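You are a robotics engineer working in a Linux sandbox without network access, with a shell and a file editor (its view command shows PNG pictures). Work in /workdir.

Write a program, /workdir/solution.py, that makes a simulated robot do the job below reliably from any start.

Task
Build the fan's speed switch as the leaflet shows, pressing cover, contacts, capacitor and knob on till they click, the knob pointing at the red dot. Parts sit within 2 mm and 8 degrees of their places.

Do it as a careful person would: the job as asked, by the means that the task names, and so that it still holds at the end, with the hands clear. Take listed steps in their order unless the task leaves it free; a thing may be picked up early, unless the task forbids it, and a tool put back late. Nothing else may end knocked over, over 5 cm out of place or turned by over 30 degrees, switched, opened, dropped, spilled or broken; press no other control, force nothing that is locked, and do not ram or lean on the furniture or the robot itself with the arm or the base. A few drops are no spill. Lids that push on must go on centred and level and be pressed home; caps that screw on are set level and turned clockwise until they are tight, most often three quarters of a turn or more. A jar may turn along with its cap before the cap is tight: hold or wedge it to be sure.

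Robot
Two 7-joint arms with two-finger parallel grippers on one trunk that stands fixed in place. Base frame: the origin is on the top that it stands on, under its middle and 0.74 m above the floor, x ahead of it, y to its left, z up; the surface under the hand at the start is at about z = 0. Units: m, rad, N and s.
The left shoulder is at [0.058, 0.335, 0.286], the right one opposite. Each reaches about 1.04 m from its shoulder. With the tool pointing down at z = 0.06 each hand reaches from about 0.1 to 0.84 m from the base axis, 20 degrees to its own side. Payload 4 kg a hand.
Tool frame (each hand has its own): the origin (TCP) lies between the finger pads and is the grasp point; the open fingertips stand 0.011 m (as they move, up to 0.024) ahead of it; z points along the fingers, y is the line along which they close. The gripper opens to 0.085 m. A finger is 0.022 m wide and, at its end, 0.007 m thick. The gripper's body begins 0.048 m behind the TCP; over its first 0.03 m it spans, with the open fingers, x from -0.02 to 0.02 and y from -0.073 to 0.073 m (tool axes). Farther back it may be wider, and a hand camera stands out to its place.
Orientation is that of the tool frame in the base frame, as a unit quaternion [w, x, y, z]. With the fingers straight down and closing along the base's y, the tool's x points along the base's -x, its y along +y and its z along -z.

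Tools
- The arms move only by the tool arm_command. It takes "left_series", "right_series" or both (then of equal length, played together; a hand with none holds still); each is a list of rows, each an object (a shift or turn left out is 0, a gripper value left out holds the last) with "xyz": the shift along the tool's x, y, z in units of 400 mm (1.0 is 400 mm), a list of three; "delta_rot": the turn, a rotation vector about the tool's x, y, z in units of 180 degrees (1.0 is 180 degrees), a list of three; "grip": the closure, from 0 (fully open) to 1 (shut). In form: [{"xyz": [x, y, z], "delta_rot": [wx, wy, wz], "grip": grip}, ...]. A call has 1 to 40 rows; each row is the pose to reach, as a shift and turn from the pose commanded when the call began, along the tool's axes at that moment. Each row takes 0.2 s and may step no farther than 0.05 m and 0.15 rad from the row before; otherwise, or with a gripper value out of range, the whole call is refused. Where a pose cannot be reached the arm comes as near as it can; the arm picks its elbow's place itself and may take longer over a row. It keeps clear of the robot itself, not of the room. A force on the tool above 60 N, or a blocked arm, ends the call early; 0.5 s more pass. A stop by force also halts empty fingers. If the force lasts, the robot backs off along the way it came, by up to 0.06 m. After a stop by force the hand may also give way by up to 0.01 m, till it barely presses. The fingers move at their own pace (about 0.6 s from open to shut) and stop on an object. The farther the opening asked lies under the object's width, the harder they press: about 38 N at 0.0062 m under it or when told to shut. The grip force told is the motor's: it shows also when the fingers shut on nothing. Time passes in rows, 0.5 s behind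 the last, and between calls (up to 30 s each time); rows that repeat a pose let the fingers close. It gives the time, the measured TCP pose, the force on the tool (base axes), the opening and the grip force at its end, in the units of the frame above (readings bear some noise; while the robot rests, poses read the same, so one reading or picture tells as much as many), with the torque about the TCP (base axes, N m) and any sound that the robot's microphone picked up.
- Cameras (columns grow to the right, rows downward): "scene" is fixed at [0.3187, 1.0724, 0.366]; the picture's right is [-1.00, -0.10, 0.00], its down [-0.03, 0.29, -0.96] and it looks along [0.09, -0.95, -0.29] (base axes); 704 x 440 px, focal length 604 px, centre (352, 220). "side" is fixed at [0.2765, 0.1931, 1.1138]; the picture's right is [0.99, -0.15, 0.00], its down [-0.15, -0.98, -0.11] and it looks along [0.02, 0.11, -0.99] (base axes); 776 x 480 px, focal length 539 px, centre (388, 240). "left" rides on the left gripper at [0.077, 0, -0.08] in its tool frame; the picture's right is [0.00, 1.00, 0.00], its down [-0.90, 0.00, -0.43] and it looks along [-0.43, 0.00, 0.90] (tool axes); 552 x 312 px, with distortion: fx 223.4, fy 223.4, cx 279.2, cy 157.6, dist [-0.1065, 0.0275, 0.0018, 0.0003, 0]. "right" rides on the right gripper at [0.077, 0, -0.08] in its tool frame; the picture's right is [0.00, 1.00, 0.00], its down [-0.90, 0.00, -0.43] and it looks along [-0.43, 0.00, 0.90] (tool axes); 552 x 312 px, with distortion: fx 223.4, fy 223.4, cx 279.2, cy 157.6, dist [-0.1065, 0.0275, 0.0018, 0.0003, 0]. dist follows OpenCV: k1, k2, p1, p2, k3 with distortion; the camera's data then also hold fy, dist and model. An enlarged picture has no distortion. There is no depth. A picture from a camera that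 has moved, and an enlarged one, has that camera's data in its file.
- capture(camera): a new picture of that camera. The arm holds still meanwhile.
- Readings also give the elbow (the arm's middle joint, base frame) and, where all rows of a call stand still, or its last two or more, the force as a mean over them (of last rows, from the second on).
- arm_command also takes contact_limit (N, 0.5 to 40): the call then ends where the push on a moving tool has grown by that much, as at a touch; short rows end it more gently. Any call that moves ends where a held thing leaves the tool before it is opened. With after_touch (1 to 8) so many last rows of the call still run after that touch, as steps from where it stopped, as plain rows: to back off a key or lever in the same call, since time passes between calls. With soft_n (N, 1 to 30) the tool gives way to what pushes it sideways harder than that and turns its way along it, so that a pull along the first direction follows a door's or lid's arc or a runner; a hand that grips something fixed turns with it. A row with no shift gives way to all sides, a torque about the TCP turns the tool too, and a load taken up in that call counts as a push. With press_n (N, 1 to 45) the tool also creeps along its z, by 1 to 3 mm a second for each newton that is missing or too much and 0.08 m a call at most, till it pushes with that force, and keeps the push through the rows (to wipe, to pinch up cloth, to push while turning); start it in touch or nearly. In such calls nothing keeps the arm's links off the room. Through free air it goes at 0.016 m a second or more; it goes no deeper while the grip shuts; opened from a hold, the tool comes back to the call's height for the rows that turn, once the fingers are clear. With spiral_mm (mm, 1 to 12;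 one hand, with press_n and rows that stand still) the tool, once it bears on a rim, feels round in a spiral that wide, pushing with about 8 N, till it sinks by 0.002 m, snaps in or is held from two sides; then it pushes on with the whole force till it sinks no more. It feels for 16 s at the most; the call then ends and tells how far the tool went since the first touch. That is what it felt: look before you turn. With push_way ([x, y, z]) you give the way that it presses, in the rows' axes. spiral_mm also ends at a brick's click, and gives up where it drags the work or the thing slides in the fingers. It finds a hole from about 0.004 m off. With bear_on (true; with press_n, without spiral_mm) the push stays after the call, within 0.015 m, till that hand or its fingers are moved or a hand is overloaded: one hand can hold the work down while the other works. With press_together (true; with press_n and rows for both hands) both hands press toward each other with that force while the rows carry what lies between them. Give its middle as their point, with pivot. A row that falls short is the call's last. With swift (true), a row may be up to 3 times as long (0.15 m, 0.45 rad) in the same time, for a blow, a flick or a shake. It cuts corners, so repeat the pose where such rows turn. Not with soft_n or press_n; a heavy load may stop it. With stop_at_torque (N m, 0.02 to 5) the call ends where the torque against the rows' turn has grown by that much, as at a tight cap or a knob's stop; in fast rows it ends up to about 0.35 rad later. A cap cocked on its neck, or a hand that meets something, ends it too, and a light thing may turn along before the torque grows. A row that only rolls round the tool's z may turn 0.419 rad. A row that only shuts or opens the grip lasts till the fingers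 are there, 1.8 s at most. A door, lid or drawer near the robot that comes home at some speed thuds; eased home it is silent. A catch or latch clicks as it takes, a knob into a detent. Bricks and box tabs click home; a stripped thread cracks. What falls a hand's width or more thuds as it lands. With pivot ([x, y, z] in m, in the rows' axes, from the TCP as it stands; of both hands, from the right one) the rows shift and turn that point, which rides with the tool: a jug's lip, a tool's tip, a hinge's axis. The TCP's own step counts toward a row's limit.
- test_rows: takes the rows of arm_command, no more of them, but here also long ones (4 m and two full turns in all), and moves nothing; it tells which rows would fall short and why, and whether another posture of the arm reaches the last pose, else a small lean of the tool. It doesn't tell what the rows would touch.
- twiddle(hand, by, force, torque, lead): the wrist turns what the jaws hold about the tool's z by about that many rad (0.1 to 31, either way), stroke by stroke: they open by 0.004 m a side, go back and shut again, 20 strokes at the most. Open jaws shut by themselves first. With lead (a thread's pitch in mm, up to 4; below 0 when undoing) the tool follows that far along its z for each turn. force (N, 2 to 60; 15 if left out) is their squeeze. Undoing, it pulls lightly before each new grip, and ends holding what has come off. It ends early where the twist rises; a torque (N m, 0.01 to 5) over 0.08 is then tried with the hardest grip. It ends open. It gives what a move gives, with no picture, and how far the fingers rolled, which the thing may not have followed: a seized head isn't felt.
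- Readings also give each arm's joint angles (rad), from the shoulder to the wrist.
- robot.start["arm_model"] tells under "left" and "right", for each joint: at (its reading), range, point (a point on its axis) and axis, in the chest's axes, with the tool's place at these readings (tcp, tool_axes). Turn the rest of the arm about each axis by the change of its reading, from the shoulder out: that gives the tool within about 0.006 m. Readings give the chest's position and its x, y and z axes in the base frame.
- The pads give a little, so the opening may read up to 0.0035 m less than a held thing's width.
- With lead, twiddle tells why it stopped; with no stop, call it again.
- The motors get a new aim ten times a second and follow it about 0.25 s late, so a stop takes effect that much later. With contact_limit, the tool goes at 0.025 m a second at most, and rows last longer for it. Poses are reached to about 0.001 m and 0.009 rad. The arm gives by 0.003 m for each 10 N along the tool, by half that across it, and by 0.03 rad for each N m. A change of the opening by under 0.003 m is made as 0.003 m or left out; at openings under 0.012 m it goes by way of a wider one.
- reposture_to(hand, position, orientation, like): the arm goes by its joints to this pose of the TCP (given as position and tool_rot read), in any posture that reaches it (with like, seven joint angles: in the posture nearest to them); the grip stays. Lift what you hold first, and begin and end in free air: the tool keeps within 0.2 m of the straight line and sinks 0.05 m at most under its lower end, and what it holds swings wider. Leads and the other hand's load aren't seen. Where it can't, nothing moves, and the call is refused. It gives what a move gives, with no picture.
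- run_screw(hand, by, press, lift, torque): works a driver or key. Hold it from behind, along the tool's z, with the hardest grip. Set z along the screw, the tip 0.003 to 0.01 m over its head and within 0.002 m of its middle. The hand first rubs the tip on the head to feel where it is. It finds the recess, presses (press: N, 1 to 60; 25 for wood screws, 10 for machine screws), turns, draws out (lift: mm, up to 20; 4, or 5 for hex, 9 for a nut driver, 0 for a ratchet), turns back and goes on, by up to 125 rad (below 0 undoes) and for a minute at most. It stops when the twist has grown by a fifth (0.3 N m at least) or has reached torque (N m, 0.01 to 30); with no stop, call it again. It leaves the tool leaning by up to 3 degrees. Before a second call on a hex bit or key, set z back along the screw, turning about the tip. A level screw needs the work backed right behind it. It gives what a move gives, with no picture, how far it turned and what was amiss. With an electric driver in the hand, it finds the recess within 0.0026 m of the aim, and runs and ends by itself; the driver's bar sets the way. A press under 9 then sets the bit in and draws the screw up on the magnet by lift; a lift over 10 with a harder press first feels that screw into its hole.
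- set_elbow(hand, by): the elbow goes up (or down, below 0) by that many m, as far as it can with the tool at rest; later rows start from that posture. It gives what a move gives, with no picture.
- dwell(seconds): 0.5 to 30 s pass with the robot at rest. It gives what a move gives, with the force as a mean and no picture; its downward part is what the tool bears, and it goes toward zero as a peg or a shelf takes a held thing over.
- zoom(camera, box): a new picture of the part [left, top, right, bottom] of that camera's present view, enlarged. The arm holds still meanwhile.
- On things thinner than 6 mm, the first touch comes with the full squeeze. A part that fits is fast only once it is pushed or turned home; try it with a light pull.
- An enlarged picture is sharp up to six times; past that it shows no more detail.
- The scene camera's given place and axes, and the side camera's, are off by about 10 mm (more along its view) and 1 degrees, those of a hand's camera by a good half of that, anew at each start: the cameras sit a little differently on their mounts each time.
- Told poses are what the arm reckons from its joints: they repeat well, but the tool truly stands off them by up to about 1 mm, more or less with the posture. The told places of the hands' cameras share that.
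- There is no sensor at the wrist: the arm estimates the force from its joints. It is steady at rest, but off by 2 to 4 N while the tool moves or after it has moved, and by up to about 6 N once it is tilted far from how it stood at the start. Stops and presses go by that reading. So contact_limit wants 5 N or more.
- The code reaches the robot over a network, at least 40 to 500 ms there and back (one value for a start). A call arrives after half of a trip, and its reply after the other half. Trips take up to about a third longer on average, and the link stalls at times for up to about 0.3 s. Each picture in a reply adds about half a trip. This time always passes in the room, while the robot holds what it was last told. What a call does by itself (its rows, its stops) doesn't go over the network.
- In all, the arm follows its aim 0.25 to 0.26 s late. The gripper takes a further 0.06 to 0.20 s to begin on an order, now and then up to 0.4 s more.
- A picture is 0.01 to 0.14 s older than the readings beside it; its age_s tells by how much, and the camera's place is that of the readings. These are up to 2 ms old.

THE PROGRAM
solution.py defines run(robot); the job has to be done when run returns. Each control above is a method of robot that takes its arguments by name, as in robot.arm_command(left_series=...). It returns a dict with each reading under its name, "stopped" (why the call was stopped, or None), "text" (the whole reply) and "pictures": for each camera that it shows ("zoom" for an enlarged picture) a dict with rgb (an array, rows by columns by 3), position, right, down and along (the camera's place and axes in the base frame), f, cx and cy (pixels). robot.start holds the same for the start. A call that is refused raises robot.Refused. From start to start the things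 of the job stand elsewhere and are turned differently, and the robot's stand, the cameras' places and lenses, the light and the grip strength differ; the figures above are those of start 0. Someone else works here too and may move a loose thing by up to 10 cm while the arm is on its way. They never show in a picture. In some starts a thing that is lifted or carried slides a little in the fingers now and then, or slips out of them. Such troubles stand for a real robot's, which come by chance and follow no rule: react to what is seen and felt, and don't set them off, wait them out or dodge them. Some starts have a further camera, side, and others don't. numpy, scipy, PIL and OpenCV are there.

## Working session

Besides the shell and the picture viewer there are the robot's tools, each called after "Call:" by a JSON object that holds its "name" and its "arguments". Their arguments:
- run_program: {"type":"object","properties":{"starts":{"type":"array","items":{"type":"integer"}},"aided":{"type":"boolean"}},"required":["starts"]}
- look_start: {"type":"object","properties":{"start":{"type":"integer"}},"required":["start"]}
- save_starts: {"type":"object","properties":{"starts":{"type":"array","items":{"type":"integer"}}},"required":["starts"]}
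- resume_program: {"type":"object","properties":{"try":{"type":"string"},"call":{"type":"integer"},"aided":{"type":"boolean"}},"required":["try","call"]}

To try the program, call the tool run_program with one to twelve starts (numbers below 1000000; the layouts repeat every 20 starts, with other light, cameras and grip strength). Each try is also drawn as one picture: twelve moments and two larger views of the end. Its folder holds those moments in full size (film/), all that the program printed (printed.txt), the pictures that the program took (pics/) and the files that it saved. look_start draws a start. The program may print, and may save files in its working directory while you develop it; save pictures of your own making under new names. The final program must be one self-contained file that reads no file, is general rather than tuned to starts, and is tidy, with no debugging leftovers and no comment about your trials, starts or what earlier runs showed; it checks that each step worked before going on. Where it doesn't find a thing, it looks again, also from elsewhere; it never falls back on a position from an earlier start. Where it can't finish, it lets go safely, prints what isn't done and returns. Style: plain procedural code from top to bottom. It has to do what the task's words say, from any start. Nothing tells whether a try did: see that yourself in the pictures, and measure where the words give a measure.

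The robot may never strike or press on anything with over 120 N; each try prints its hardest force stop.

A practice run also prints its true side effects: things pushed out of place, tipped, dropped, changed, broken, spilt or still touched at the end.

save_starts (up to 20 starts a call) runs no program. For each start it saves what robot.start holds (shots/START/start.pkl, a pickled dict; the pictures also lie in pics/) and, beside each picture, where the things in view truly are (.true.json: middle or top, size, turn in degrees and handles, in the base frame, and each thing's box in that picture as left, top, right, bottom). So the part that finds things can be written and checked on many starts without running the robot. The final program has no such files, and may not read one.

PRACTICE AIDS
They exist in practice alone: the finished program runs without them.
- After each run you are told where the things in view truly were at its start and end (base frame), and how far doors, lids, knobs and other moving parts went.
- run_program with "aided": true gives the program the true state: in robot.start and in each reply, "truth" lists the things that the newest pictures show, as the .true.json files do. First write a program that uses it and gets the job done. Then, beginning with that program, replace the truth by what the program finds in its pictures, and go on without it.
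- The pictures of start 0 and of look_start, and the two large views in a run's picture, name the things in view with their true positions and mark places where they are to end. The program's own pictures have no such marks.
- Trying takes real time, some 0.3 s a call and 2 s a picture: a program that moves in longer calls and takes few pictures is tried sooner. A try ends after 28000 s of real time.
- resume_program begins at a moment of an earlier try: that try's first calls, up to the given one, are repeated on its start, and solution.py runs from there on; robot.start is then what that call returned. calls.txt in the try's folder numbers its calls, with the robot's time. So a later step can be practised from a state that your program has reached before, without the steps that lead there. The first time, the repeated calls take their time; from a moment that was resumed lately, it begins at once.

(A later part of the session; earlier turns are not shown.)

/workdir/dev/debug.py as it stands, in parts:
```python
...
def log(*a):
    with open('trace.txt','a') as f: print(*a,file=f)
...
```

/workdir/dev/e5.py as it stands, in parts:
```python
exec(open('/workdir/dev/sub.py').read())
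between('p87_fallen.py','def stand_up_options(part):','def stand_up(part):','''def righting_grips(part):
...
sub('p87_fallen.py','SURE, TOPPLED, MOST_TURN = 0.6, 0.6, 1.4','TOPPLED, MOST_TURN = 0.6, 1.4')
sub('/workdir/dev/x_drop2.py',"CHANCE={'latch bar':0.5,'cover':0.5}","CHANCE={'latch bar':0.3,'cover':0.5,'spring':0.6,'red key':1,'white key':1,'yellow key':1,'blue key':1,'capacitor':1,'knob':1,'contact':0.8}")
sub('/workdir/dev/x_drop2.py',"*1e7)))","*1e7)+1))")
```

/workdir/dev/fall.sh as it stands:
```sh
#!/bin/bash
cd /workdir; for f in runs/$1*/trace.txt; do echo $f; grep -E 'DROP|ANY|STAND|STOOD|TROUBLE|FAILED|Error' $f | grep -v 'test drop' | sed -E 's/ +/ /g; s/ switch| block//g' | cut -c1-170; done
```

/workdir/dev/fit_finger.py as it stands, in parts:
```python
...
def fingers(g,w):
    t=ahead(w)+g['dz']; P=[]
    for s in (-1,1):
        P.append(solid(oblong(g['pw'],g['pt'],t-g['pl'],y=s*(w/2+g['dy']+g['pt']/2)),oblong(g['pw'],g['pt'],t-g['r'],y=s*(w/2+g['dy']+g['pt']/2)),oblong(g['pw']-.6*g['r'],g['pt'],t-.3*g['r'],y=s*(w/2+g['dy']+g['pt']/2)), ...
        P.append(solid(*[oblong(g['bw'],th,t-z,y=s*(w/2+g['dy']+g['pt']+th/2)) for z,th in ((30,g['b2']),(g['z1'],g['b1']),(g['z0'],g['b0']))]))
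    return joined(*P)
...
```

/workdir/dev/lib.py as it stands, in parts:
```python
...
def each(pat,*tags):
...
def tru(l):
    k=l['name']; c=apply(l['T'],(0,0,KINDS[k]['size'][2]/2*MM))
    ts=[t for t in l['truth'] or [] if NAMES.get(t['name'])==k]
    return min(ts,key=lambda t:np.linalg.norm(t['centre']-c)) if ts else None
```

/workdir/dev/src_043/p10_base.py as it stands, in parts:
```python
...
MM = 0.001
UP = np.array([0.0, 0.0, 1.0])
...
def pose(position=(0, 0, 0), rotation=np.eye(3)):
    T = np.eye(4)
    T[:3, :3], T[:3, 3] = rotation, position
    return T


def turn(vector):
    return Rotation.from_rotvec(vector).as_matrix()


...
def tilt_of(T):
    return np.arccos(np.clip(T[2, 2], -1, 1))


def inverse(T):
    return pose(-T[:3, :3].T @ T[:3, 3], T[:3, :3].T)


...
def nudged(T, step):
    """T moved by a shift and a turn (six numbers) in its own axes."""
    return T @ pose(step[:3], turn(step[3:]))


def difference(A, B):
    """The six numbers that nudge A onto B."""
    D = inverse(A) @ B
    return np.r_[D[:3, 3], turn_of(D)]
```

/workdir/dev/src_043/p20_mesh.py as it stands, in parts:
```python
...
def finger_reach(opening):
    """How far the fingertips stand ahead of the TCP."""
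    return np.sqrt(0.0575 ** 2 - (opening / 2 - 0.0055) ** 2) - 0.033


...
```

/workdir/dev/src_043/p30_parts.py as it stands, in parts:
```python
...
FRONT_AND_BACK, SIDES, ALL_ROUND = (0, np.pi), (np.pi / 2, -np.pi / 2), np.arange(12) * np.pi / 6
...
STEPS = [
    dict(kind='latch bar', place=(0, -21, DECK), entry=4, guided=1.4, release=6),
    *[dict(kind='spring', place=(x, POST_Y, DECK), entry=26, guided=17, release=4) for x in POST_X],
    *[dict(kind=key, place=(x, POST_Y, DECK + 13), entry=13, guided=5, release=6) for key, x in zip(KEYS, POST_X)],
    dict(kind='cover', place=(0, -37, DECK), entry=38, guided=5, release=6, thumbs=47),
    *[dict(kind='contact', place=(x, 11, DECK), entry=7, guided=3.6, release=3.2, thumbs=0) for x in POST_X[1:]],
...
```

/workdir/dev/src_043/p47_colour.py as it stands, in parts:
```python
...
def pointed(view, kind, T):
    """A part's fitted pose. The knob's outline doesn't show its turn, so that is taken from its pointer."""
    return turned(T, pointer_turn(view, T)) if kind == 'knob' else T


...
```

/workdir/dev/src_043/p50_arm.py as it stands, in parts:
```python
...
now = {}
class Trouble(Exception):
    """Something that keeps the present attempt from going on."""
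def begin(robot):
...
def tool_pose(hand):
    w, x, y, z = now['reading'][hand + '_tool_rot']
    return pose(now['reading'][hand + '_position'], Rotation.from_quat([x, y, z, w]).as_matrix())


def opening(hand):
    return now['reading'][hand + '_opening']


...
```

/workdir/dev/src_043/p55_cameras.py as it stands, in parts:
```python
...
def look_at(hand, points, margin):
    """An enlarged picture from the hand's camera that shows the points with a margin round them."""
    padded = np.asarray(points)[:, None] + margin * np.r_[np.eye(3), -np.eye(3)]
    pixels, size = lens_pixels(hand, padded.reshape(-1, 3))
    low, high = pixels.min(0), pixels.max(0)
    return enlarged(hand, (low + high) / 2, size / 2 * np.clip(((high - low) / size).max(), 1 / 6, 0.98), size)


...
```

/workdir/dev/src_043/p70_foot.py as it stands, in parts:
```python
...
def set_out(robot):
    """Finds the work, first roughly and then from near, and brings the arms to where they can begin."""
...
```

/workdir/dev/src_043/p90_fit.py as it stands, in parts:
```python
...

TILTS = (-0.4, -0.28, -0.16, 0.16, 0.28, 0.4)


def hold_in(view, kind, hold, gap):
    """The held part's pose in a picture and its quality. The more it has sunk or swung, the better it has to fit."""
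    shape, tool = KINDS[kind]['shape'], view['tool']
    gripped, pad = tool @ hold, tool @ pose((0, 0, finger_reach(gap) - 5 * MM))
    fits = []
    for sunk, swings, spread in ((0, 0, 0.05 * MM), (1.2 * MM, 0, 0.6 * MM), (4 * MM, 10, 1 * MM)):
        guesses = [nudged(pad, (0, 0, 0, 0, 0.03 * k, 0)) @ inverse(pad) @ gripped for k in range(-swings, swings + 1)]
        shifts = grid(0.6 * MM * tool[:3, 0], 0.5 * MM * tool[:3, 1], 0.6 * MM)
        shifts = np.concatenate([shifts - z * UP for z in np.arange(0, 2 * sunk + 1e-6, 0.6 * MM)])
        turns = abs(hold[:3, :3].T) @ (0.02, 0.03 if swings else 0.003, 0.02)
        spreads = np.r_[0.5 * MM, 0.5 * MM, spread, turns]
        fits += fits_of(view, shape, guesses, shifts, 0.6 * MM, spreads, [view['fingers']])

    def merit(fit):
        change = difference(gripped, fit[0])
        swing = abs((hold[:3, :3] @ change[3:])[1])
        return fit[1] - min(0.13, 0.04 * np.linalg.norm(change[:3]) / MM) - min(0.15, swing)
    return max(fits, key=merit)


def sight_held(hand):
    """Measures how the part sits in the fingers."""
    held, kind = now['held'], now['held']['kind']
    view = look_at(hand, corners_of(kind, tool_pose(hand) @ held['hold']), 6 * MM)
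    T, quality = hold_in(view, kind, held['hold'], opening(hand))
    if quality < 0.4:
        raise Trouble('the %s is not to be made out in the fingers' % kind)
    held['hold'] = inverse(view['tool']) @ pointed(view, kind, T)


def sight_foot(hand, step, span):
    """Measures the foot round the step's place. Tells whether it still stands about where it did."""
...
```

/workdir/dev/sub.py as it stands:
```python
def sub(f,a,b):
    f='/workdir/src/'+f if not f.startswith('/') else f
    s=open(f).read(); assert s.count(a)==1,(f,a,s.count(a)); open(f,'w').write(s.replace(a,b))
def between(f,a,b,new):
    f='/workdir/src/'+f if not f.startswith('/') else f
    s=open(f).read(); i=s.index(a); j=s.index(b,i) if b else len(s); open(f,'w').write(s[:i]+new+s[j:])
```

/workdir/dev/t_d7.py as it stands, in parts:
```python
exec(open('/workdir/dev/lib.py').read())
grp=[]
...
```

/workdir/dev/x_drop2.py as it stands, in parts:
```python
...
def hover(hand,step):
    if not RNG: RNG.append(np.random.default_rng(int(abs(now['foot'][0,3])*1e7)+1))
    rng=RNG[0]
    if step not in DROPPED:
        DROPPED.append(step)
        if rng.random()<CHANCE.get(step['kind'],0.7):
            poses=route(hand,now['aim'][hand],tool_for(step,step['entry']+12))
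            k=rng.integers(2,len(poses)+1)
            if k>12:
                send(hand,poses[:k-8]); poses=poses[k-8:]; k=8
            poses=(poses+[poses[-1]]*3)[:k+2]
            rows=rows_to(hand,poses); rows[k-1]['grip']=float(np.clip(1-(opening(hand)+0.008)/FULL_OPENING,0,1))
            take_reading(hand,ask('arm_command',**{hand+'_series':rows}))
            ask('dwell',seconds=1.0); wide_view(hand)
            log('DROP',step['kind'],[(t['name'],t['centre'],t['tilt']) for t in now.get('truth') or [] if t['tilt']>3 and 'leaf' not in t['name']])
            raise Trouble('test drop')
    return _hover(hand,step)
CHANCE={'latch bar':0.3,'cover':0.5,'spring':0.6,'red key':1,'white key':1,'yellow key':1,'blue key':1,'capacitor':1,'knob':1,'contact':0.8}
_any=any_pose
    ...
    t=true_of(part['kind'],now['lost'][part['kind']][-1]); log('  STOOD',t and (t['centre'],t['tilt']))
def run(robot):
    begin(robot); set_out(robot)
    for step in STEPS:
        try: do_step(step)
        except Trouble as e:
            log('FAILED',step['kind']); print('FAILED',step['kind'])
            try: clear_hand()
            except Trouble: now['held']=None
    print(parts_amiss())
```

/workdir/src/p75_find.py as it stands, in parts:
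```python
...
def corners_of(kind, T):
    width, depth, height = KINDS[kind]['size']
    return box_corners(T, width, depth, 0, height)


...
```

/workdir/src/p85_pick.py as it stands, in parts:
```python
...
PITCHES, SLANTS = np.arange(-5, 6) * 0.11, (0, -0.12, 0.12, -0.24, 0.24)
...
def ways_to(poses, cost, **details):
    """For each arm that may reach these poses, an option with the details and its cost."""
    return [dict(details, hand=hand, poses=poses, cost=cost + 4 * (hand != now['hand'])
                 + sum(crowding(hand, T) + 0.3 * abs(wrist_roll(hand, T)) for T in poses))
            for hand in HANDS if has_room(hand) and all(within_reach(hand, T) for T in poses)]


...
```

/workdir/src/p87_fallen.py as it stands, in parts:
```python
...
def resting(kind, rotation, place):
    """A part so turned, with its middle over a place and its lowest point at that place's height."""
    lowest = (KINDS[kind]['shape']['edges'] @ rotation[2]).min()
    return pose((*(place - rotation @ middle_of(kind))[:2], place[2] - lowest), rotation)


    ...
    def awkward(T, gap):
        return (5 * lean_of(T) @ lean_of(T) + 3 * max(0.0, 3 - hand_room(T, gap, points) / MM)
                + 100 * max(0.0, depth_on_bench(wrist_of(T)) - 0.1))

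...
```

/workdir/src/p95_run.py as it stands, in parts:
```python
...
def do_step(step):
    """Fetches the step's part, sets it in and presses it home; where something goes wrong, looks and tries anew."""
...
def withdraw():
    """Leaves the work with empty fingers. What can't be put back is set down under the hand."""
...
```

```bash
cd /workdir; python - <<'E'
exec(open('/workdir/dev/sub.py').read())
sub('p90_fit.py','''    for sunk, swings, spread in ((0, 0, 0.05 * MM), (1.2 * MM, 0, 0.6 * MM), (4 * MM, 10, 1 * MM)):
        guesses = [nudged(pad, (0, 0, 0, 0, 0.03 * k, 0)) @ inverse(pad) @ gripped for k in range(-swings, swings + 1)]
''','''    for sunk, swings, axis, spread in HOLDS:
        guesses = [pad @ pose(rotation=turn(0.03 * k * np.eye(3)[axis])) @ inverse(pad) @ gripped
                   for k in range(-swings, swings + 1)]
''')
sub('p90_fit.py','''(0.02, 0.03 if swings else 0.003, 0.02)''','''(0.02, 0.03 if swings and axis else 0.003, 0.02)''')
sub('p90_fit.py','''        swing = abs((hold[:3, :3] @ change[3:])[1])
''','''        cocked, swung, _ = abs(hold[:3, :3] @ change[3:])
''')
sub('p90_fit.py','min(0.15, swing)','min(0.15, max(swung, cocked - 0.04))')
sub('p90_fit.py','''TILTS = (-0.4, -0.28, -0.16, 0.16, 0.28, 0.4)
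''','''TILTS = (-0.4, -0.28, -0.16, 0.16, 0.28, 0.4)
# How a part may sit in the fingers: as taken, slid, slid and swung, or cocked between them.
# Each with the depth slid, the steps of its turn, the tool's axis of that turn, and the play in height.
HOLDS = ((0, 0, 1, 0.05 * MM), (1.2 * MM, 0, 1, 0.6 * MM), (4 * MM, 10, 1, 1 * MM), (0, 8, 0, 0.6 * MM))
''')
E
cat > dev/t_roll.py <<'E'
exec(open('/workdir/dev/lib.py').read())
s=open('/workdir/dev/src_043/p90_fit.py').read(); exec(s[s.index('def hold_in'):s.index('def sight_held')].replace('hold_in','hold_old'))
n=0
for run,i,l in each(sys.argv[1],'sight_held'):
    v=l['view']; hold=inverse(v['tool'])@l['guess']; gap=v['opening']; n+=1
    T,q=hold_in(v,l['name'],hold,gap); T0,q0=hold_old(v,l['name'],hold,gap)
    d=difference(T0,T)
    if abs(d[:3]).max()>0.15*MM or abs(d[3:]).max()>0.01:
        t=tru(l); print(run,i,l['name'],'q %.2f->%.2f'%(q0,q),(d*1e3).round(1),'tilt %.0f->%.0f'%(np.degrees(tilt_of(T0)),np.degrees(tilt_of(T))),t and t['tilt'],flush=True)
print(n)
E
(python dev/t_roll.py '039_* 043_* 042_*' > dev/o0.txt 2>&1 & python dev/t_roll.py '034_* 033_* 040_*' > dev/o1.txt 2>&1; wait); cat dev/o0.txt dev/o1.txt | cut -c1-150
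```

```text
039_start481 39 spring q 0.58->0.61 [ -0.3  -0.6  -0.3 -59.9   0.2  -1.5] tilt 0->3 None
039_start481 60 yellow key q 0.78->0.79 [ 0.1 -0.  -0.2  0.3  0.7 -0.5] tilt 0->0 None
039_start481 120 knob q 0.67->0.68 [-0.   0.2  0.   3.  -1.8  2.4] tilt 1->0 None
039_start482 10 latch bar q 0.81->0.79 [ -0.4  -0.1   0.8 -17.   -0.3  -1.2] tilt 0->1 None
039_start482 18 spring q 0.65->0.62 [  0.6  -0.3  -0.  -43.1 -68.9  -2.8] tilt 4->2 None
039_start482 25 spring q 0.58->0.63 [ -0.2  -0.4   0.1 -69.8  -0.   -0.2] tilt 0->4 None
039_start482 39 spring q 0.68->0.63 [ -0.8  -0.3   0.5 -34.7  43.2   0.2] tilt 2->2 None
039_start484 99 contact q 0.61->0.59 [-0.5  0.2  0.2 -0.2 24.7 -4.9] tilt 0->2 None
039_start486 32 spring q 0.54->0.55 [ 0.   0.5 -0.2 37.3  0.3  0.1] tilt 0->2 None
039_start486 83 contact q 0.74->0.73 [ 0.   0.1  0.2 -3.9 -1.1  0.2] tilt 0->1 None
039_start494 32 spring q 0.52->0.53 [ 0.7  0.6 -0.4 43.1 11.3  0.5] tilt 0->3 None
039_start494 106 contact q 0.71->0.77 [  0.7   0.1   0.1  -0.7 -40.   17.7] tilt 0->3 None
039_start497 120 knob q 0.70->0.69 [ 0.2  0.   0.2  0.1 -2.3  0.8] tilt 0->0 None
039_start498 35 spring q 0.58->0.56 [  0.3  -0.3   0.9 -51.  -34.8  -1.5] tilt 2->3 None
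039_start498 86 contact q 0.68->0.68 [ 0.1  0.2  0.2 -0.3 -6.9  2.1] tilt 1->1 None
042_start500 225 capacitor q 0.71->0.70 [-0.2 -0.   0.2 -0.2  3.3 -1.2] tilt 1->0 0
043_start514 247 contact q 0.72->0.75 [  0.2  -0.1  -0.2   0.6 -12.5   2.9] tilt 1->2 1
043_start518 115 cover q 0.89->0.89 [ -0.   -0.2  -0.  -10.5   0.1   0.3] tilt 0->1 0
242
033_start445 67 blue key q 0.75->0.75 [ 0.1 -0.  -0.2 -1.5  0.2 -1.1] tilt 0->0 None
033_start446 18 spring q 0.56->0.59 [ -0.1  -0.4  -0.  -70.4   0.1   0.5] tilt 1->3 None
033_start446 25 spring q 0.53->0.55 [ 0.   0.3 -0.1 26.1  0.1 -0.2] tilt 1->3 None
033_start446 32 spring q 0.66->0.57 [ -1.   -0.4   0.4 -42.8  85.6   2.6] tilt 5->3 None
033_start461 39 spring q 0.61->0.65 [  0.2  -0.4   0.1 -42.   -0.   -1.4] tilt 1->3 None
033_start461 88 contact q 0.69->0.70 [  0.4   0.1   0.1  -0.3 -19.5   0.1] tilt 1->2 None
033_start467 83 contact q 0.58->0.73 [-0.8  0.1  0.2 -0.6 30.5  5. ] tilt 0->1 None
033_start467 91 contact q 0.73->0.76 [  0.2   0.    0.   -0.1 -10.6   3.8] tilt 2->2 None
033_start467 99 contact q 0.73->0.75 [  0.3  -0.1  -0.2   7.1 -18.7  24.5] tilt 1->2 None
033_start474 15 latch bar q 0.80->0.82 [  0.   -0.    0.  -23.2   0.3   5.2] tilt 1->2 None
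033_start474 23 spring q 0.55->0.58 [ -0.9  -0.1   1.5 -46.5  14.7  14.6] tilt 1->4 None
033_start474 40 spring q 0.48->0.52 [ 0.   0.2  0.2 43.4  0.3 -0.4] tilt 0->3 None
033_start474 107 contact q 0.69->0.71 [-0.1 -0.2 -0.3  0.2  2.4  1.1] tilt 0->0 None
033_start474 115 capacitor q 0.72->0.71 [ 0.2 -0.   0.1  0.4 -4.5  0.9] tilt 0->0 None
033_start477 35 spring q 0.54->0.59 [-0.5  0.5  0.1 74.3  0.2  0.1] tilt 0->4 None
033_start477 56 white key q 0.72->0.73 [ 0.1  0.  -0.2 -0.3  0.4  0. ] tilt 0->0 None
033_start477 107 contact q 0.76->0.75 [-0.   0.2  0.2  4.1  1.6  0.4] tilt 1->0 None
033_start478 60 yellow key q 0.86->0.85 [0.1 0.  0.2 0.3 4.7 0.8] tilt 0->0 None
034_start460 10 latch bar q 0.80->0.82 [ -0.1  -0.2   0.2 -21.3  -1.6  -0.9] tilt 1->2 None
034_start460 39 spring q 0.64->0.64 [ 0.   0.3 -0.  40.9  0.7 -0.3] tilt 0->2 None
034_start463 25 spring q 0.68->0.64 [ -0.5  -0.4  -0.  -49.2  44.9   1.3] tilt 2->3 None
034_start463 39 spring q 0.65->0.68 [  0.2  -0.5  -0.2 -63.3   4.2  -0.8] tilt 0->3 None
034_start466 25 spring q 0.61->0.58 [  0.    0.2   0.9  36.9 -17.9  -0.8] tilt 1->2 None
034_start466 46 red key q 0.90->0.89 [-0.1 -0.   0.2  0.2 -3.7  0.1] tilt 0->0 None
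034_start466 115 knob q 0.71->0.70 [-0.   0.2  0.2  4.8  0.5 -0.2] tilt 1->0 None
034_start468 83 contact q 0.76->0.78 [ 0.   0.1  0.2  0.2 -2.7 -0.9] tilt 0->0 None
034_start469 10 latch bar q 0.83->0.83 [  0.   -0.1  -0.2 -16.9   0.3  -1. ] tilt 1->2 None
034_start469 18 spring q 0.61->0.62 [ 0.2  0.4  0.7  9.7 -0.  -0. ] tilt 0->1 None
034_start469 25 spring q 0.61->0.62 [ -0.4  -0.6   0.7 -86.5  -0.1  -0.6] tilt 0->4 None
034_start469 83 contact q 0.72->0.71 [  0.1   0.5   0.7  -3.  -14.8  20.3] tilt 1->0 None
034_start470 21 spring q 0.62->0.62 [  0.1  -0.2  -0.2 -45.3   0.   -0.1] tilt 1->2 None
034_start470 49 red key q 0.94->0.93 [-0.1 -0.   0.2  0.1 -2.6 -0.1] tilt 0->0 None
034_start470 94 contact q 0.69->0.73 [  0.6   0.1   0.2  -0.1 -33.   14.4] tilt 0->2 None
034_start471 25 spring q 0.58->0.62 [ 0.1  0.2 -0.2 60.5 -0.4 -0.9] tilt 0->4 None
034_start471 115 knob q 0.71->0.71 [-0.   0.2  0.2  0.9  0.4 -1.2] tilt 0->0 None
034_start472 10 latch bar q 0.76->0.77 [  0.   -0.2  -0.  -27.3   0.1  -1.8] tilt 0->2 None
034_start472 39 spring q 0.54->0.58 [ 0.2 -0.  -0.1 -3.8  0.1 -0. ] tilt 1->0 None
034_start472 99 contact q 0.74->0.75 [ 0.2 -0.1 -0.2  1.1 -8.6  2.1] tilt 1->1 None
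034_start472 115 knob q 0.69->0.69 [ 0.   0.2  0.2  0.5 -1.   0. ] tilt 0->0 None
034_start473 28 spring q 0.56->0.54 [  0.5  -0.3   0.4 -41.3 -74.4  -2.1] tilt 5->3 None
034_start473 42 spring q 0.55->0.61 [  0.1  -0.2  -0.2 -59.5  -0.3  -1.1] tilt 0->3 None
034_start473 63 yellow key q 0.79->0.77 [-0.   0.   0.2 -1.2 -8.9 -0.6] tilt 1->0 None
034_start473 94 contact q 0.65->0.65 [-0.3 -0.  -0.  -0.3 17.3 -2. ] tilt 0->1 None
034_start476 42 spring q 0.62->0.63 [-0.2 -0.1  0.2 -4.   0.   0.1] tilt 0->0 None
034_start476 78 cover q 0.83->0.83 [-0.   0.2  0.1 13.   0.   0.2] tilt 0->1 None
034_start476 110 capacitor q 0.73->0.73 [-0.1 -0.   0.2 -0.3  0.3 -0.1] tilt 0->0 None
034_start476 118 knob q 0.73->0.71 [ 0.1  0.3  0.3  3.4 -1.2  0.1] tilt 1->0 None
330
```

```bash
cd /workdir; cp dev/src_043/p90_fit.py src/p90_fit.py; python - <<'E'
exec(open('/workdir/dev/sub.py').read())
between('p90_fit.py','def sight_held(hand):','def sight_foot(','''def sight_held(hand):
    """Measures how the part sits in the fingers. If it isn't square to them, it may be cocked between them."""
    held, kind, gap = now['held'], now['held']['kind'], opening(hand)
    view = look_at(hand, corners_of(kind, tool_pose(hand) @ held['hold']), 6 * MM)
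    T, quality = hold_in(view, kind, held['hold'], gap)
    if quality < 0.4:
        pad = pose((0, 0, finger_reach(gap) - 5 * MM))
        cocked = [nudged(pad, (0, 0, 0, roll, 0, 0)) @ inverse(pad) @ held['hold'] for roll in SLANTS[1:]]
        T, quality = max((hold_in(view, kind, hold, gap) for hold in cocked), key=lambda fit: fit[1])
        if quality < 0.55:
            raise Trouble('the %s is not to be made out in the fingers' % kind)
    held['hold'] = inverse(view['tool']) @ pointed(view, kind, T)


''')
E
awk 'length>120{print FILENAME": "FNR": "length}' src/*.py
python - <<'E'
exec(open('/workdir/dev/sub.py').read())
between('p87_fallen.py','    options = []\n    for (cost, start, gap, righted)','    for option in options:','''    grips, options = sorted(grips, key=lambda grip: grip[0])[:24], []
    for (cost, start, gap, righted), spot, yaw in product(grips, spots, ALL_ROUND):
        goal = resting(part['kind'], turn(yaw * UP) @ righted, spot)
        end, crosswise = goal @ inverse(part['pose']) @ start, abs(goal[:3, 2] @ now['bench'][:3, 1])
        cost += awkward(end, gap) + 10 * np.linalg.norm(spot - start[:3, 3]) + 4 * crosswise
        options += ways_to([start, end], cost, gap=gap, goal=goal)
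''')
E
awk 'length>120{print FILENAME": "FNR": "length}' src/*.py
python - <<'E'
exec(open('/workdir/dev/sub.py').read())
f='/workdir/dev/x_drop2.py'
between(f,'def run(robot):',None,'''def run(robot):
    begin(robot); set_out(robot); fails=0
    for step in STEPS:
        try: do_step(step)
        except Trouble as e:
            log('FAILED',step['kind']); print('FAILED',step['kind']); break
    withdraw()
''')
sub(f,"CHANCE={'latch bar':0.3,'cover':0.5,'spring':0.6,'red key':1,'white key':1,'yellow key':1,'blue key':1,'capacitor':1,'knob':1,'contact':0.8}","CHANCE={'latch bar':0.3,'cover':0.4,'spring':0.3,'red key':.7,'white key':.7,'yellow key':.7,'blue key':.7,'capacitor':1,'knob':1,'contact':0.7}")
sub(f,"*1e7)+1)","*1e7)+2)")
E
dev/b.sh dev/x_drop2.py
```

```text
src/p87_fallen.py: 169: 122
src/p87_fallen.py: 172: 121
```

Call:
{"name": "run_program", "arguments": {"starts": [502,514,518,501], "aided": true}}

```text
start 502: the program ran to its end; ended at 1930 s after 989 calls; force stops 0; side effects: none; picture: runs/044_start502/film.png
truly, at the start (base frame, m): weighted fan foot middle [0.382, 0.209, 0.025], turned -143.0 degrees; key spring middle [0.573, 0.455, 0.011], turned -136.0 degrees; red switch key middle [0.554, 0.349, 0.017], turned -136.0 degrees; key spring middle [0.542, 0.425, 0.011], turned -136.0 degrees; white switch key middle [0.617, 0.411, 0.017], turned -136.0 degrees; key spring middle [0.51, 0.394, 0.011], turned -136.0 degrees; yellow switch key middle [0.522, 0.319, 0.017], turned -136.0 degrees; key spring middle [0.479, 0.363, 0.011], turned -136.0 degrees; blue switch key middle [0.585, 0.38, 0.017], turned -136.0 degrees; latch bar middle [0.62, 0.313, 0.012], turned -136.0 degrees; contact block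 middle [0.217, 0.114, 0.016], turned -137.0 degrees; contact block middle [0.177, 0.076, 0.016], turned -137.0 degrees; contact block middle [0.136, 0.037, 0.016], turned -137.0 degrees; switch cover middle [0.267, -0.02, 0.014], turned -137.0 degrees; capacitor middle [0.247, 0.065, 0.019], turned -137.0 degrees; timer knob middle [0.183, 0.005, 0.013], turned -137.0 degrees
truly, at the end (base frame, m): weighted fan foot middle [0.383, 0.208, 0.025], turned -144.0 degrees; red switch key middle [0.388, 0.266, 0.05], turned -143.0 degrees; white switch key middle [0.367, 0.251, 0.05], turned -143.0 degrees; yellow switch key middle [0.347, 0.235, 0.05], turned -144.0 degrees; blue switch key middle [0.326, 0.22, 0.05], turned -143.0 degrees; latch bar middle [0.371, 0.224, 0.032], turned -144.0 degrees; contact block middle [0.359, 0.175, 0.036], turned 36.0 degrees; contact block middle [0.38, 0.191, 0.036], turned -144.0 degrees; contact block middle [0.401, 0.206, 0.036], turned -144.0 degrees; switch cover middle [0.362, 0.237, 0.034], turned -144.0 degrees; capacitor middle [0.458, 0.201, 0.039], turned 36.0 degrees; timer knob middle [0.367, 0.132, 0.034], turned -144.0 degrees; contact tray middle [0.226, 0.023, 0.006], turned -137.0 degrees; switch leaflet middle [0.599, 0.022, 0.133], turned -135.0 degrees; key tray middle [0.576, 0.358, 0.006], turned -136.0 degrees
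Trying again: test drop.
Trying again: test drop.
Trying again: test drop.
Trying again: the fingers met something on their way down to the spring.
Trying again: the fingers met something on their way down to the spring.
Trying again: the fingers met something on their way down to the spring.
Trying again: test drop.
Trying again: test drop.
Trying again: test drop.
Trying again: test drop.
Trying again: test drop.
Trying again: test drop.
Trying again: the left arm does not reach its goal.
Trying again: the left arm does not reach its goal.
Trying again: a move was stopped: stopped in row 14 (right hand): the arm was blocked (forearm on the other arm); the commanded pose is now the measured one.
Trying again: the contact is not where it was.
Trying again: test drop.
Trying again: test drop.

start 514: the program ran to its end; ended at 2675 s after 1344 calls; force stops 1, the hardest at 60 N; side effects: none; picture: runs/044_start514/film.png
truly, at the start (base frame, m): weighted fan foot middle [0.187, 0.129, 0.025], turned -89.0 degrees; key spring middle [0.192, 0.43, 0.011], turned -92.0 degrees; red switch key middle [0.251, 0.34, 0.017], turned -92.0 degrees; key spring middle [0.19, 0.386, 0.011], turned -92.0 degrees; white switch key middle [0.253, 0.428, 0.017], turned -92.0 degrees; key spring middle [0.189, 0.342, 0.011], turned -92.0 degrees; yellow switch key middle [0.25, 0.296, 0.017], turned -92.0 degrees; key spring middle [0.188, 0.298, 0.011], turned -92.0 degrees; blue switch key middle [0.252, 0.384, 0.017], turned -92.0 degrees; latch bar middle [0.324, 0.36, 0.012], turned -92.0 degrees; contact block middle [0.161, -0.069, 0.016], turned -94.0 degrees; contact block middle [0.157, -0.125, 0.016], turned -94.0 degrees; contact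 block middle [0.153, -0.181, 0.016], turned -94.0 degrees; switch cover middle [0.289, -0.134, 0.014], turned -94.0 degrees; capacitor middle [0.216, -0.085, 0.019], turned -94.0 degrees; timer knob middle [0.21, -0.173, 0.013], turned -94.0 degrees
truly, at the end (base frame, m): weighted fan foot middle [0.187, 0.128, 0.025], turned -88.0 degrees; key spring middle [0.143, 0.14, 0.031], turned -123.0 degrees; red switch key middle [0.142, 0.166, 0.05], turned -89.0 degrees; key spring middle [0.142, 0.166, 0.031], turned -87.0 degrees; white switch key middle [0.143, 0.14, 0.05], turned -87.0 degrees; key spring middle [0.145, 0.088, 0.031], turned -152.0 degrees; yellow switch key middle [0.156, 0.109, 0.044], turned 176.0 degrees; key spring middle [0.143, 0.114, 0.031], turned -63.0 degrees; blue switch key middle [0.252, 0.384, 0.017], turned -92.0 degrees; latch bar middle [0.168, 0.127, 0.032], turned -88.0 degrees; contact block middle [0.161, -0.069, 0.016], turned -94.0 degrees; contact block middle [0.157, -0.125, 0.016], turned -94.0 degrees; contact block middle [0.153, -0.181, 0.016], turned -94.0 degrees; switch cover middle [0.289, -0.134, 0.014], turned -94.0 degrees; capacitor middle [0.216, -0.085, 0.019], turned -94.0 degrees; timer knob middle [0.21, -0.173, 0.013], turned -94.0 degrees
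Trying again: the latch bar is not where it was.
Trying again: test drop.
Trying again: test drop.
Trying again: the fingers met something on their way down to the fallen spring.
Trying again: the fingers met something on their way down to the fallen spring.
Trying again: the fingers met something on their way down to the fallen spring.
Trying again: the fingers did not get hold of the fallen spring.
Trying again: the fingers did not get hold of the fallen spring.
Trying again: test drop.
Trying again: test drop.
Trying again: test drop.
Trying again: the fingers met something on their way down to the fallen yellow key.
FAILED yellow key

start 518: the program ran to its end; ended at 2012 s after 1431 calls; force stops 0; side effects: none; picture: runs/044_start518/film.png
truly, at the start (base frame, m): weighted fan foot middle [0.368, -0.184, 0.025], turned -56.0 degrees; key spring middle [0.127, 0.005, 0.011], turned -44.0 degrees; red switch key middle [0.234, -0.011, 0.017], turned -44.0 degrees; key spring middle [0.159, -0.025, 0.011], turned -44.0 degrees; white switch key middle [0.17, 0.05, 0.017], turned -44.0 degrees; key spring middle [0.191, -0.056, 0.011], turned -44.0 degrees; yellow switch key middle [0.266, -0.041, 0.017], turned -44.0 degrees; key spring middle [0.223, -0.086, 0.011], turned -44.0 degrees; blue switch key middle [0.202, 0.019, 0.017], turned -44.0 degrees; latch bar middle [0.267, 0.056, 0.012], turned -44.0 degrees; contact block middle [0.447, -0.357, 0.016], turned -46.0 degrees; contact block middle [0.486, -0.397, 0.016], turned -46.0 degrees; contact block middle [0.525, -0.437, 0.016], turned -46.0 degrees; switch cover middle [0.581, -0.305, 0.014], turned -46.0 degrees; capacitor middle [0.496, -0.326, 0.019], turned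 -46.0 degrees; timer knob middle [0.557, -0.389, 0.013], turned -46.0 degrees
truly, at the end (base frame, m): weighted fan foot middle [0.368, -0.184, 0.025], turned -56.0 degrees; key spring middle [0.353, -0.241, 0.031], turned 174.0 degrees; red switch key middle [0.309, -0.177, 0.05], turned -55.0 degrees; key spring middle [0.309, -0.177, 0.031], turned -162.0 degrees; white switch key middle [0.324, -0.199, 0.05], turned -55.0 degrees; yellow switch key middle [0.339, -0.22, 0.05], turned -55.0 degrees; key spring middle [0.324, -0.198, 0.031], turned -157.0 degrees; blue switch key middle [0.354, -0.241, 0.05], turned 125.0 degrees; latch bar middle [0.351, -0.195, 0.032], turned -56.0 degrees; contact block middle [0.37, -0.167, 0.036], turned -56.0 degrees; contact block middle [0.385, -0.188, 0.036], turned -55.0 degrees; contact block middle [0.4, -0.21, 0.036], turned 123.0 degrees; switch cover middle [0.338, -0.204, 0.034], turned -55.0 degrees; capacitor middle [0.378, -0.11, 0.039], turned -55.0 degrees; timer knob middle [0.444, -0.203, 0.034], turned -55.0 degrees; contact tray middle [0.538, -0.346, 0.006], turned -46.0 degrees
Trying again: test drop.
Trying again: test drop.
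Trying again: test drop.
Trying again: test drop.
Trying again: test drop.
Trying again: test drop.
Trying again: test drop.
Trying again: test drop.
Trying again: test drop.
Trying again: test drop.
Trying again: test drop.

start 501: the program ran to its end; ended at 1282 s after 739 calls; force stops 0; side effects: none; picture: runs/044_start501/film.png
truly, at the start (base frame, m): weighted fan foot middle [0.232, -0.088, 0.025], turned -101.0 degrees; key spring middle [0.155, 0.219, 0.011], turned -88.0 degrees; red switch key middle [0.219, 0.133, 0.017], turned -88.0 degrees; key spring middle [0.156, 0.175, 0.011], turned -88.0 degrees; white switch key middle [0.217, 0.221, 0.017], turned -88.0 degrees; key spring middle [0.157, 0.131, 0.011], turned -88.0 degrees; yellow switch key middle [0.221, 0.089, 0.017], turned -88.0 degrees; key spring middle [0.159, 0.087, 0.011], turned -88.0 degrees; blue switch key middle [0.218, 0.177, 0.017], turned -88.0 degrees; latch bar middle [0.291, 0.158, 0.012], turned -88.0 degrees; contact block middle [0.168, -0.269, 0.016], turned -90.0 degrees; contact block middle [0.168, -0.325, 0.016], turned -90.0 degrees; contact block middle [0.168, -0.381, 0.016], turned -90.0 degrees; switch cover middle [0.3, -0.325, 0.014], turned -90.0 degrees; capacitor middle [0.224, -0.281, 0.019], turned -90.0 degrees; timer knob middle [0.224, -0.369, 0.013], turned -90.0 degrees
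truly, at the end (base frame, m): weighted fan foot middle [0.232, -0.088, 0.025], turned -101.0 degrees; key spring middle [0.187, -0.093, 0.031], turned -36.0 degrees; red switch key middle [0.196, -0.042, 0.05], turned -101.0 degrees; key spring middle [0.196, -0.042, 0.031], turned -71.0 degrees; white switch key middle [0.192, -0.067, 0.05], turned -101.0 degrees; key spring middle [0.191, -0.068, 0.031], turned -101.0 degrees; yellow switch key middle [0.186, -0.093, 0.05], turned -100.0 degrees; key spring middle [0.182, -0.119, 0.031], turned -101.0 degrees; blue switch key middle [0.189, -0.065, 0.075], turned -98.0 degrees; latch bar middle [0.213, -0.085, 0.032], turned -101.0 degrees; contact block middle [0.168, -0.269, 0.016], turned -90.0 degrees; contact block middle [0.168, -0.325, 0.016], turned -90.0 degrees; contact block middle [0.168, -0.381, 0.016], turned -90.0 degrees; switch cover middle [0.3, -0.325, 0.014], turned -90.0 degrees; capacitor middle [0.224, -0.281, 0.019], turned -90.0 degrees; timer knob middle [0.224, -0.369, 0.013], turned -90.0 degrees
Trying again: the latch bar does not go in.
Trying again: the latch bar is not in its place.
Trying again: the latch bar is not where it was.
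Trying again: test drop.
Trying again: test drop.
Trying again: test drop.
FAILED blue key
```

```bash
cd /workdir; dev/fall.sh 044 | cut -c1-130 | sed -E 's/ at \[.*place/ place/' | head -150
```

```text
runs/044_start501/trace.txt
!!! TROUBLE set_in the latch bar does not go in
!!! TROUBLE do_step the latch bar is not in its place
 ANY [28, 29, 30] latch bar q 0.50 tilt 20 place [228.6 -12.8 24. ] TRUE [-4.4 -2.6 8.2] 3
 ANY [32, 33, 34] latch bar q 0.38 tilt 18 place [ 131.2 -397.8 3.5] TRUE [ 91.1 319. 23.8] 3
 ANY [36, 37, 38] latch bar q 0.40 tilt 4 place [119.5 164.3 3.5] TRUE [ 104.4 -239.7 24.5] 3
 ANY [39, 40, 41] latch bar q 0.35 tilt 9 place [346.4 159.2 0. ] TRUE [-128. -187.4 18.4] 3
!!! TROUBLE sight_part the latch bar is not where it was
 ANY [45, 46, 47] latch bar q 0.37 tilt 12 place [343.5 165. 0. ] TRUE [-126.5 -243.2 18.3] 3
 ANY [48, 49, 50] latch bar q 0.25 tilt 36 place [220.3 134.2 3.5] TRUE [ 13.1 -190.9 -1.4] 3
 ANY [51, 52, 53] latch bar q 0.37 tilt 20 place [218.1 220.8 3.5] TRUE [ 22.5 -307.5 24.3] 3
 ANY [55, 56, 57] latch bar q 0.33 tilt 10 place [118.7 178.9 3.5] TRUE [ 101.7 -249. 18.8] 3
 ANY [60, 61, 62] latch bar q 0.29 tilt 47 place [316.6 -99.2 0. ] TRUE [-104.6 24.8 18.5] 3
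 ANY [63, 64, 65] latch bar q 0.75 tilt 4 place [227.8 -16. 24. ] TRUE [0.3 0.5 0.9] 3
DROP spring []
DROP white key []
DROP blue key []
 ANY [135, 136, 137] blue key q 0.38 tilt 42 place [223.7 -53.6 24. ] TRUE [-23.1 1.3 23.5] 0
!!! TROUBLE travel the right arm does not reach its goal
 ANY [152, 153, 154] blue key q 0.24 tilt 178 place [ 246. -178.9 24. ] TRUE [-43.2 126.7 38.1] 0
 ANY [156, 157, 158] blue key q 0.26 tilt 101 place [253.3 11. 24. ] TRUE [-68.2 -86.4 35.8] 0
!!! TROUBLE do_step the blue key could not be found or fitted
FAILED blue key
runs/044_start502/trace.txt
DROP spring []
 ANY [18, 19, 20] spring q 0.67 tilt 174 place [396.3 271.3 24. ] TRUE [-0.3 -0.7 1. ] 0
DROP spring []
 ANY [31, 32, 33] spring q 0.21 tilt 102 place [437.8 373.2 3.5] TRUE [73.7 29. -3.7] 0
 ANY [34, 35, 36] spring q 0.41 tilt 113 place [357. 154.9 24. ] TRUE [26.7 93.4 0.6] 0
 ANY [37, 38, 39] spring q 0.39 tilt 111 place [230.1 116.3 3.5] TRUE [171.7 152.9 11.3] 0
DROP spring []
!!! TROUBLE pick_up the fingers met something on their way down to the spring
 ANY [61, 62, 63] spring q 0.62 tilt 174 place [427.7 315.8 0. ] TRUE [-0.7 0.2 2. ] 0
!!! TROUBLE pick_up the fingers met something on their way down to the spring
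!!! TROUBLE pick_up the fingers met something on their way down to the spring
 ANY [68, 69, 70] spring q 0.61 tilt 175 place [429.6 316.8 0. ] TRUE [-0.4 -0.4 2.1] 0
DROP red key []
DROP white key []
DROP yellow key []
DROP contact []
DROP contact []
 ANY [138, 139, 140] contact q 0.77 tilt 1 place [358.7 160.2 24. ] TRUE [-0.1 -0. -0.4] 0
DROP contact [('contact', [0.252, 0.148, 0.019], 90)]
 ANY [152, 153, 154] contact q 0.41 tilt 90 place [255.5 144.5 0. ] TRUE [-1.1 -0.2 1.6] 90
 STAND contact tilt 90
 STOOD ([0.267, -0.021, 0.011], 90)
!!! TROUBLE travel the left arm does not reach its goal
!!! TROUBLE travel the left arm does not reach its goal
!!! TROUBLE travel a move was stopped: stopped in row 14 (right hand): the arm wased (forearm on the other arm); the commanded pos
!!! TROUBLE sight_part the contact is not where it was
 ANY [160, 161, 162] contact q 0.66 tilt 93 place [268.2 -20.8 3.5] TRUE [-0.6 0.8 0.9] 90
 STAND contact tilt 93
 STOOD ([0.263, -0.023, 0.016], 0)
DROP capacitor [('capacitor', [0.275, 0.157, 0.01], 90)]
 ANY [175, 176, 177] capacitor q 0.26 tilt 90 place [418.9 128. 0. ] TRUE [-130.8 9.5 -2.7] 90
 ANY [178, 179, 180] capacitor q 0.32 tilt 89 place [276.5 149.4 3.5] TRUE [ 0.1 1.5 -2.5] 90
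 ANY [181, 182, 183] capacitor q 0.32 tilt 22 place [486.8 48.4 0. ] TRUE [-204.7 139.3 -12.7] 90
 ANY [185, 186, 187] capacitor q 0.15 tilt 144 place [505.4 431.9 3.5] TRUE [-239.9 -299.6 -21. ] 90
 ANY [188, 189, 190] capacitor q 0.22 tilt 4 place [654.7 272.1 3.5] TRUE [-382.8 -113.8 -27.9] 90
 ANY [192, 193, 194] capacitor q 0.13 tilt 10 place [153.4 97.1 3.5] TRUE [135.2 63.4 -27.8] 90
 ANY [195, 196, 197] capacitor q 0.34 tilt 73 place [278.3 142.1 3.5] TRUE [ 0.9 2.6 -7.2] 90
 ANY [198, 199, 200] capacitor q 0.21 tilt 104 place [332.6 -36.5 3.5] TRUE [-74.4 185.8 -24.4] 90
 ANY [202, 203, 204] capacitor q 0.24 tilt 161 place [432.3 140.5 0. ] TRUE [-147. -7.5 -22.7] 90
 ANY [205, 206, 207] capacitor q 0.65 tilt 89 place [277.4 157.2 0. ] TRUE [-0.1 1.5 0.2] 90
 STAND capacitor tilt 89
 STOOD ([0.214, 0.11, 0.019], 0)
DROP knob []
runs/044_start514/trace.txt
!!! TROUBLE sight_part the latch bar is not where it was
DROP latch bar [('latch bar', [0.192, 0.169, 0.037], 6)]
 ANY [18, 19, 20] latch bar q 0.70 tilt 6 place [194.1 187.9 24. ] TRUE [-0.6 -1. 0.6] 6
DROP spring [('key spring', [0.215, 0.178, 0.03], 90)]
 ANY [39, 40, 41] spring q 0.21 tilt 62 place [108.6 314.4 0. ] TRUE [ 71.9 -27.9 3.9] 0
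 ANY [42, 43, 44] spring q 0.69 tilt 94 place [215.1 177.8 24. ] TRUE [-0.6 -1.2 0.6] 90
 STAND spring tilt 86
!!! TROUBLE stand_up the fingers met something on their way down to the fallen spring
 ANY [46, 47, 48] spring q 0.23 tilt 101 place [151.7 294. 3.5] TRUE [ 45.9 -11.9 -4.9] 0
 ANY [49, 50, 51] spring q 0.51 tilt 53 place [138.1 155.4 3.5] TRUE [-7.7 -2.5 10.6] 0
 ANY [52, 53, 54] spring q 0.26 tilt 60 place [ 70.4 289.4 0. ] TRUE [122.5 9.6 4. ] 0
 ANY [71, 72, 73] spring q 0.29 tilt 54 place [147.3 223.7 0. ] TRUE [ -4.5 -53.1 17.1] 0
 ANY [74, 75, 76] spring q 0.34 tilt 39 place [150.7 276. 3.5] TRUE [ -11.5 -100.5 17.6] 0
 ANY [77, 78, 79] spring q 0.23 tilt 127 place [151.4 293.1 3.5] TRUE [ 0.4 -110.2 16. ] 0
 ANY [81, 82, 83] spring q 0.31 tilt 68 place [231.3 -99.2 3.5] TRUE [-87.6 214.7 20.5] 0
 ANY [84, 85, 86] spring q 0.24 tilt 79 place [ 117. -153.1 3.5] TRUE [ 32. 252.5 10.7] 0
 ANY [88, 89, 90] spring q 0.73 tilt 83 place [215.2 179. 24. ] TRUE [-0.3 0.5 0.3] 90
 STAND spring tilt 83
!!! TROUBLE stand_up the fingers met something on their way down to the fallen spring
 ANY [92, 93, 94] spring q 0.44 tilt 60 place [138.6 153.1 3.5] TRUE [-8.4 -1.4 11.6] 0
 ANY [95, 96, 97] spring q 0.26 tilt 108 place [151.6 293.1 3.5] TRUE [ 1.4 -142.8 20.2] 0
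 ANY [98, 99, 100] spring q 0.22 tilt 109 place [ 91.6 312.7 0. ] TRUE [ 46.9 -142.1 24.9] 0
 ANY [102, 103, 104] spring q 0.27 tilt 81 place [155.9 458.5 3.5] TRUE [ 55.7 -282.2 12.6] 90
 ANY [106, 107, 108] spring q 0.38 tilt 92 place [234.8 -93. 3.5] TRUE [-75.4 214.4 16.5] 0
 ANY [109, 110, 111] spring q 0.45 tilt 111 place [175.7 -70.3 3.5] TRUE [-17. 186.7 12. ] 0
 ANY [112, 113, 114] spring q 0.32 tilt 102 place [ 345.7 -140.5 0. ] TRUE [-190.2 267.8 24.4] 0
 ANY [116, 117, 118] spring q 0.72 tilt 81 place [215. 179.3 24. ] TRUE [-0.2 0.6 0.5] 90
 STAND spring tilt 81
!!! TROUBLE stand_up the fingers met something on their way down to the fallen spring
 ANY [120, 121, 122] spring q 0.43 tilt 56 place [138. 153.1 3.5] TRUE [-8.4 -1.6 11.3] 0
 ANY [123, 124, 125] spring q 0.18 tilt 75 place [152.1 293. 3.5] TRUE [ -15.7 -118.7 20.4] 0
 ANY [126, 127, 128] spring q 0.25 tilt 60 place [111.2 313.1 0. ] TRUE [ 29.6 -147.8 24.4] 0
 ANY [130, 131, 132] spring q 0.28 tilt 58 place [151.2 303.4 3.5] TRUE [ -0.5 -127.6 15.6] 0
 ANY [133, 134, 135] spring q 0.32 tilt 89 place [151. 272.4 3.5] TRUE [ -12. -101.8 13.2] 0
 ANY [136, 137, 138] spring q 0.27 tilt 124 place [155.6 455.6 3.5] TRUE [ 55. -279.8 17.8] 90
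 ANY [140, 141, 142] spring q 0.36 tilt 91 place [235. -94.1 3.5] TRUE [-75.9 215. 15.5] 0
 ANY [143, 144, 145] spring q 0.47 tilt 108 place [175.9 -70.7 3.5] TRUE [-17.9 183.9 13.3] 0
 ANY [146, 147, 148] spring q 0.33 tilt 112 place [ 345.7 -139.4 0. ] TRUE [-193.1 244.1 23. ] 0
 ANY [150, 151, 152] spring q 0.71 tilt 83 place [215.2 177.1 24. ] TRUE [-0.2 0.7 0.4] 90
 STAND spring tilt 83
!!! TROUBLE stand_up the fingers did not get hold of the fallen spring
 ANY [154, 155, 156] spring q 0.40 tilt 60 place [137.8 153.7 3.5] TRUE [-6.8 -2.4 10.1] 0
 ANY [157, 158, 159] spring q 0.23 tilt 108 place [151.7 293. 3.5] TRUE [ 67.3 -123.8 17.1] 90
 ANY [160, 161, 162] spring q 0.26 tilt 109 place [ 91.3 313. 0. ] TRUE [ 47.7 -140.5 24.1] 0
 ANY [164, 165, 166] spring q 0.28 tilt 81 place [155.4 458.9 3.5] TRUE [ 50.4 -273.3 14.9] 90
 ANY [168, 169, 170] spring q 0.37 tilt 112 place [235.2 -87.3 3.5] TRUE [-78.9 185.9 19.8] 0
 ANY [171, 172, 173] spring q 0.46 tilt 110 place [175.5 -70.4 3.5] TRUE [-18.3 184.6 12. ] 0
 ANY [174, 175, 176] spring q 0.38 tilt 112 place [ 345.3 -140.3 0. ] TRUE [-191.7 266.7 22.9] 0
 ANY [178, 179, 180] spring q 0.68 tilt 85 place [210.7 187.4 24. ] TRUE [-0.5 0.6 0.7] 90
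 STAND spring tilt 85
!!! TROUBLE stand_up the fingers did not get hold of the fallen spring
 ANY [182, 183, 184] spring q 0.20 tilt 104 place [106.6 315.7 0. ] TRUE [ 50.7 -135.8 22.1] 0
 ANY [185, 186, 187] spring q 0.67 tilt 99 place [213.1 174.8 24. ] TRUE [-0.6 -0.4 0.5] 90
 STAND spring tilt 81
 STOOD ([0.192, 0.426, 0.011], 0)
DROP red key []
DROP white key []
DROP yellow key [('yellow key', [0.157, 0.109, 0.044], 129)]
 ANY [226, 227, 228] yellow key q 0.63 tilt 129 place [149.4 112.2 24. ] TRUE [ 0.5 0.2 -0.3] 129
 STAND yellow key tilt 129
!!! TROUBLE stand_up the fingers met something on their way down to the fallen yellow key
!!! TROUBLE ask arm_command was refused: row 2 steps farther than a row can; nothing moved
!!! TROUBLE do_step the yellow key could not be found or fitted
FAILED yellow key
runs/044_start518/trace.txt
DROP spring [('key spring', [0.286, -0.163, 0.031], 180)]
DROP spring [('key spring', [0.324, -0.198, 0.031], 180)]
 ANY [35, 36, 37] spring q 0.21 tilt 113 place [336.2 -26. 0. ] TRUE [-114.9 -64.4 -7.8] 0
 ANY [38, 39, 40] spring q 0.32 tilt 111 place [ 201.7 -118. 3.5] TRUE [13.7 30.7 -6.5] 0
DROP red key [('red key', [0.197, -0.018, 0.013], 96), ('key spring', [0.324, -0.198, 0.031], 180)]
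 ANY [60, 61, 62] red key q 0.80 tilt 95 place [199. -15.5 3.5] TRUE [-0.2 -0.4 1.2] 96
 STAND red key tilt 95
 STOOD ([0.234, -0.01, 0.013], 96)
 ANY [64, 65, 66] red key q 0.86 tilt 96 place [232.6 -7.5 3.5] TRUE [-0.4 0.1 1.4] 96
 STAND red key tilt 96
 STOOD ([0.234, -0.009, 0.013], 96)
 ANY [68, 69, 70] red key q 0.86 tilt 96 place [232.6 -6.8 3.5] TRUE [-0.6 0.5 1.6] 96
 STAND red key tilt 96
 STOOD ([0.134, 0.0, 0.017], 0)
DROP white key [('key spring', [0.324, -0.198, 0.031], 180)]
DROP yellow key [('key spring', [0.324, -0.198, 0.031], 180)]
DROP blue key [('key spring', [0.324, -0.198, 0.031], 180), ('blue key', [0.165, -0.002, 0.013], 96)]
```

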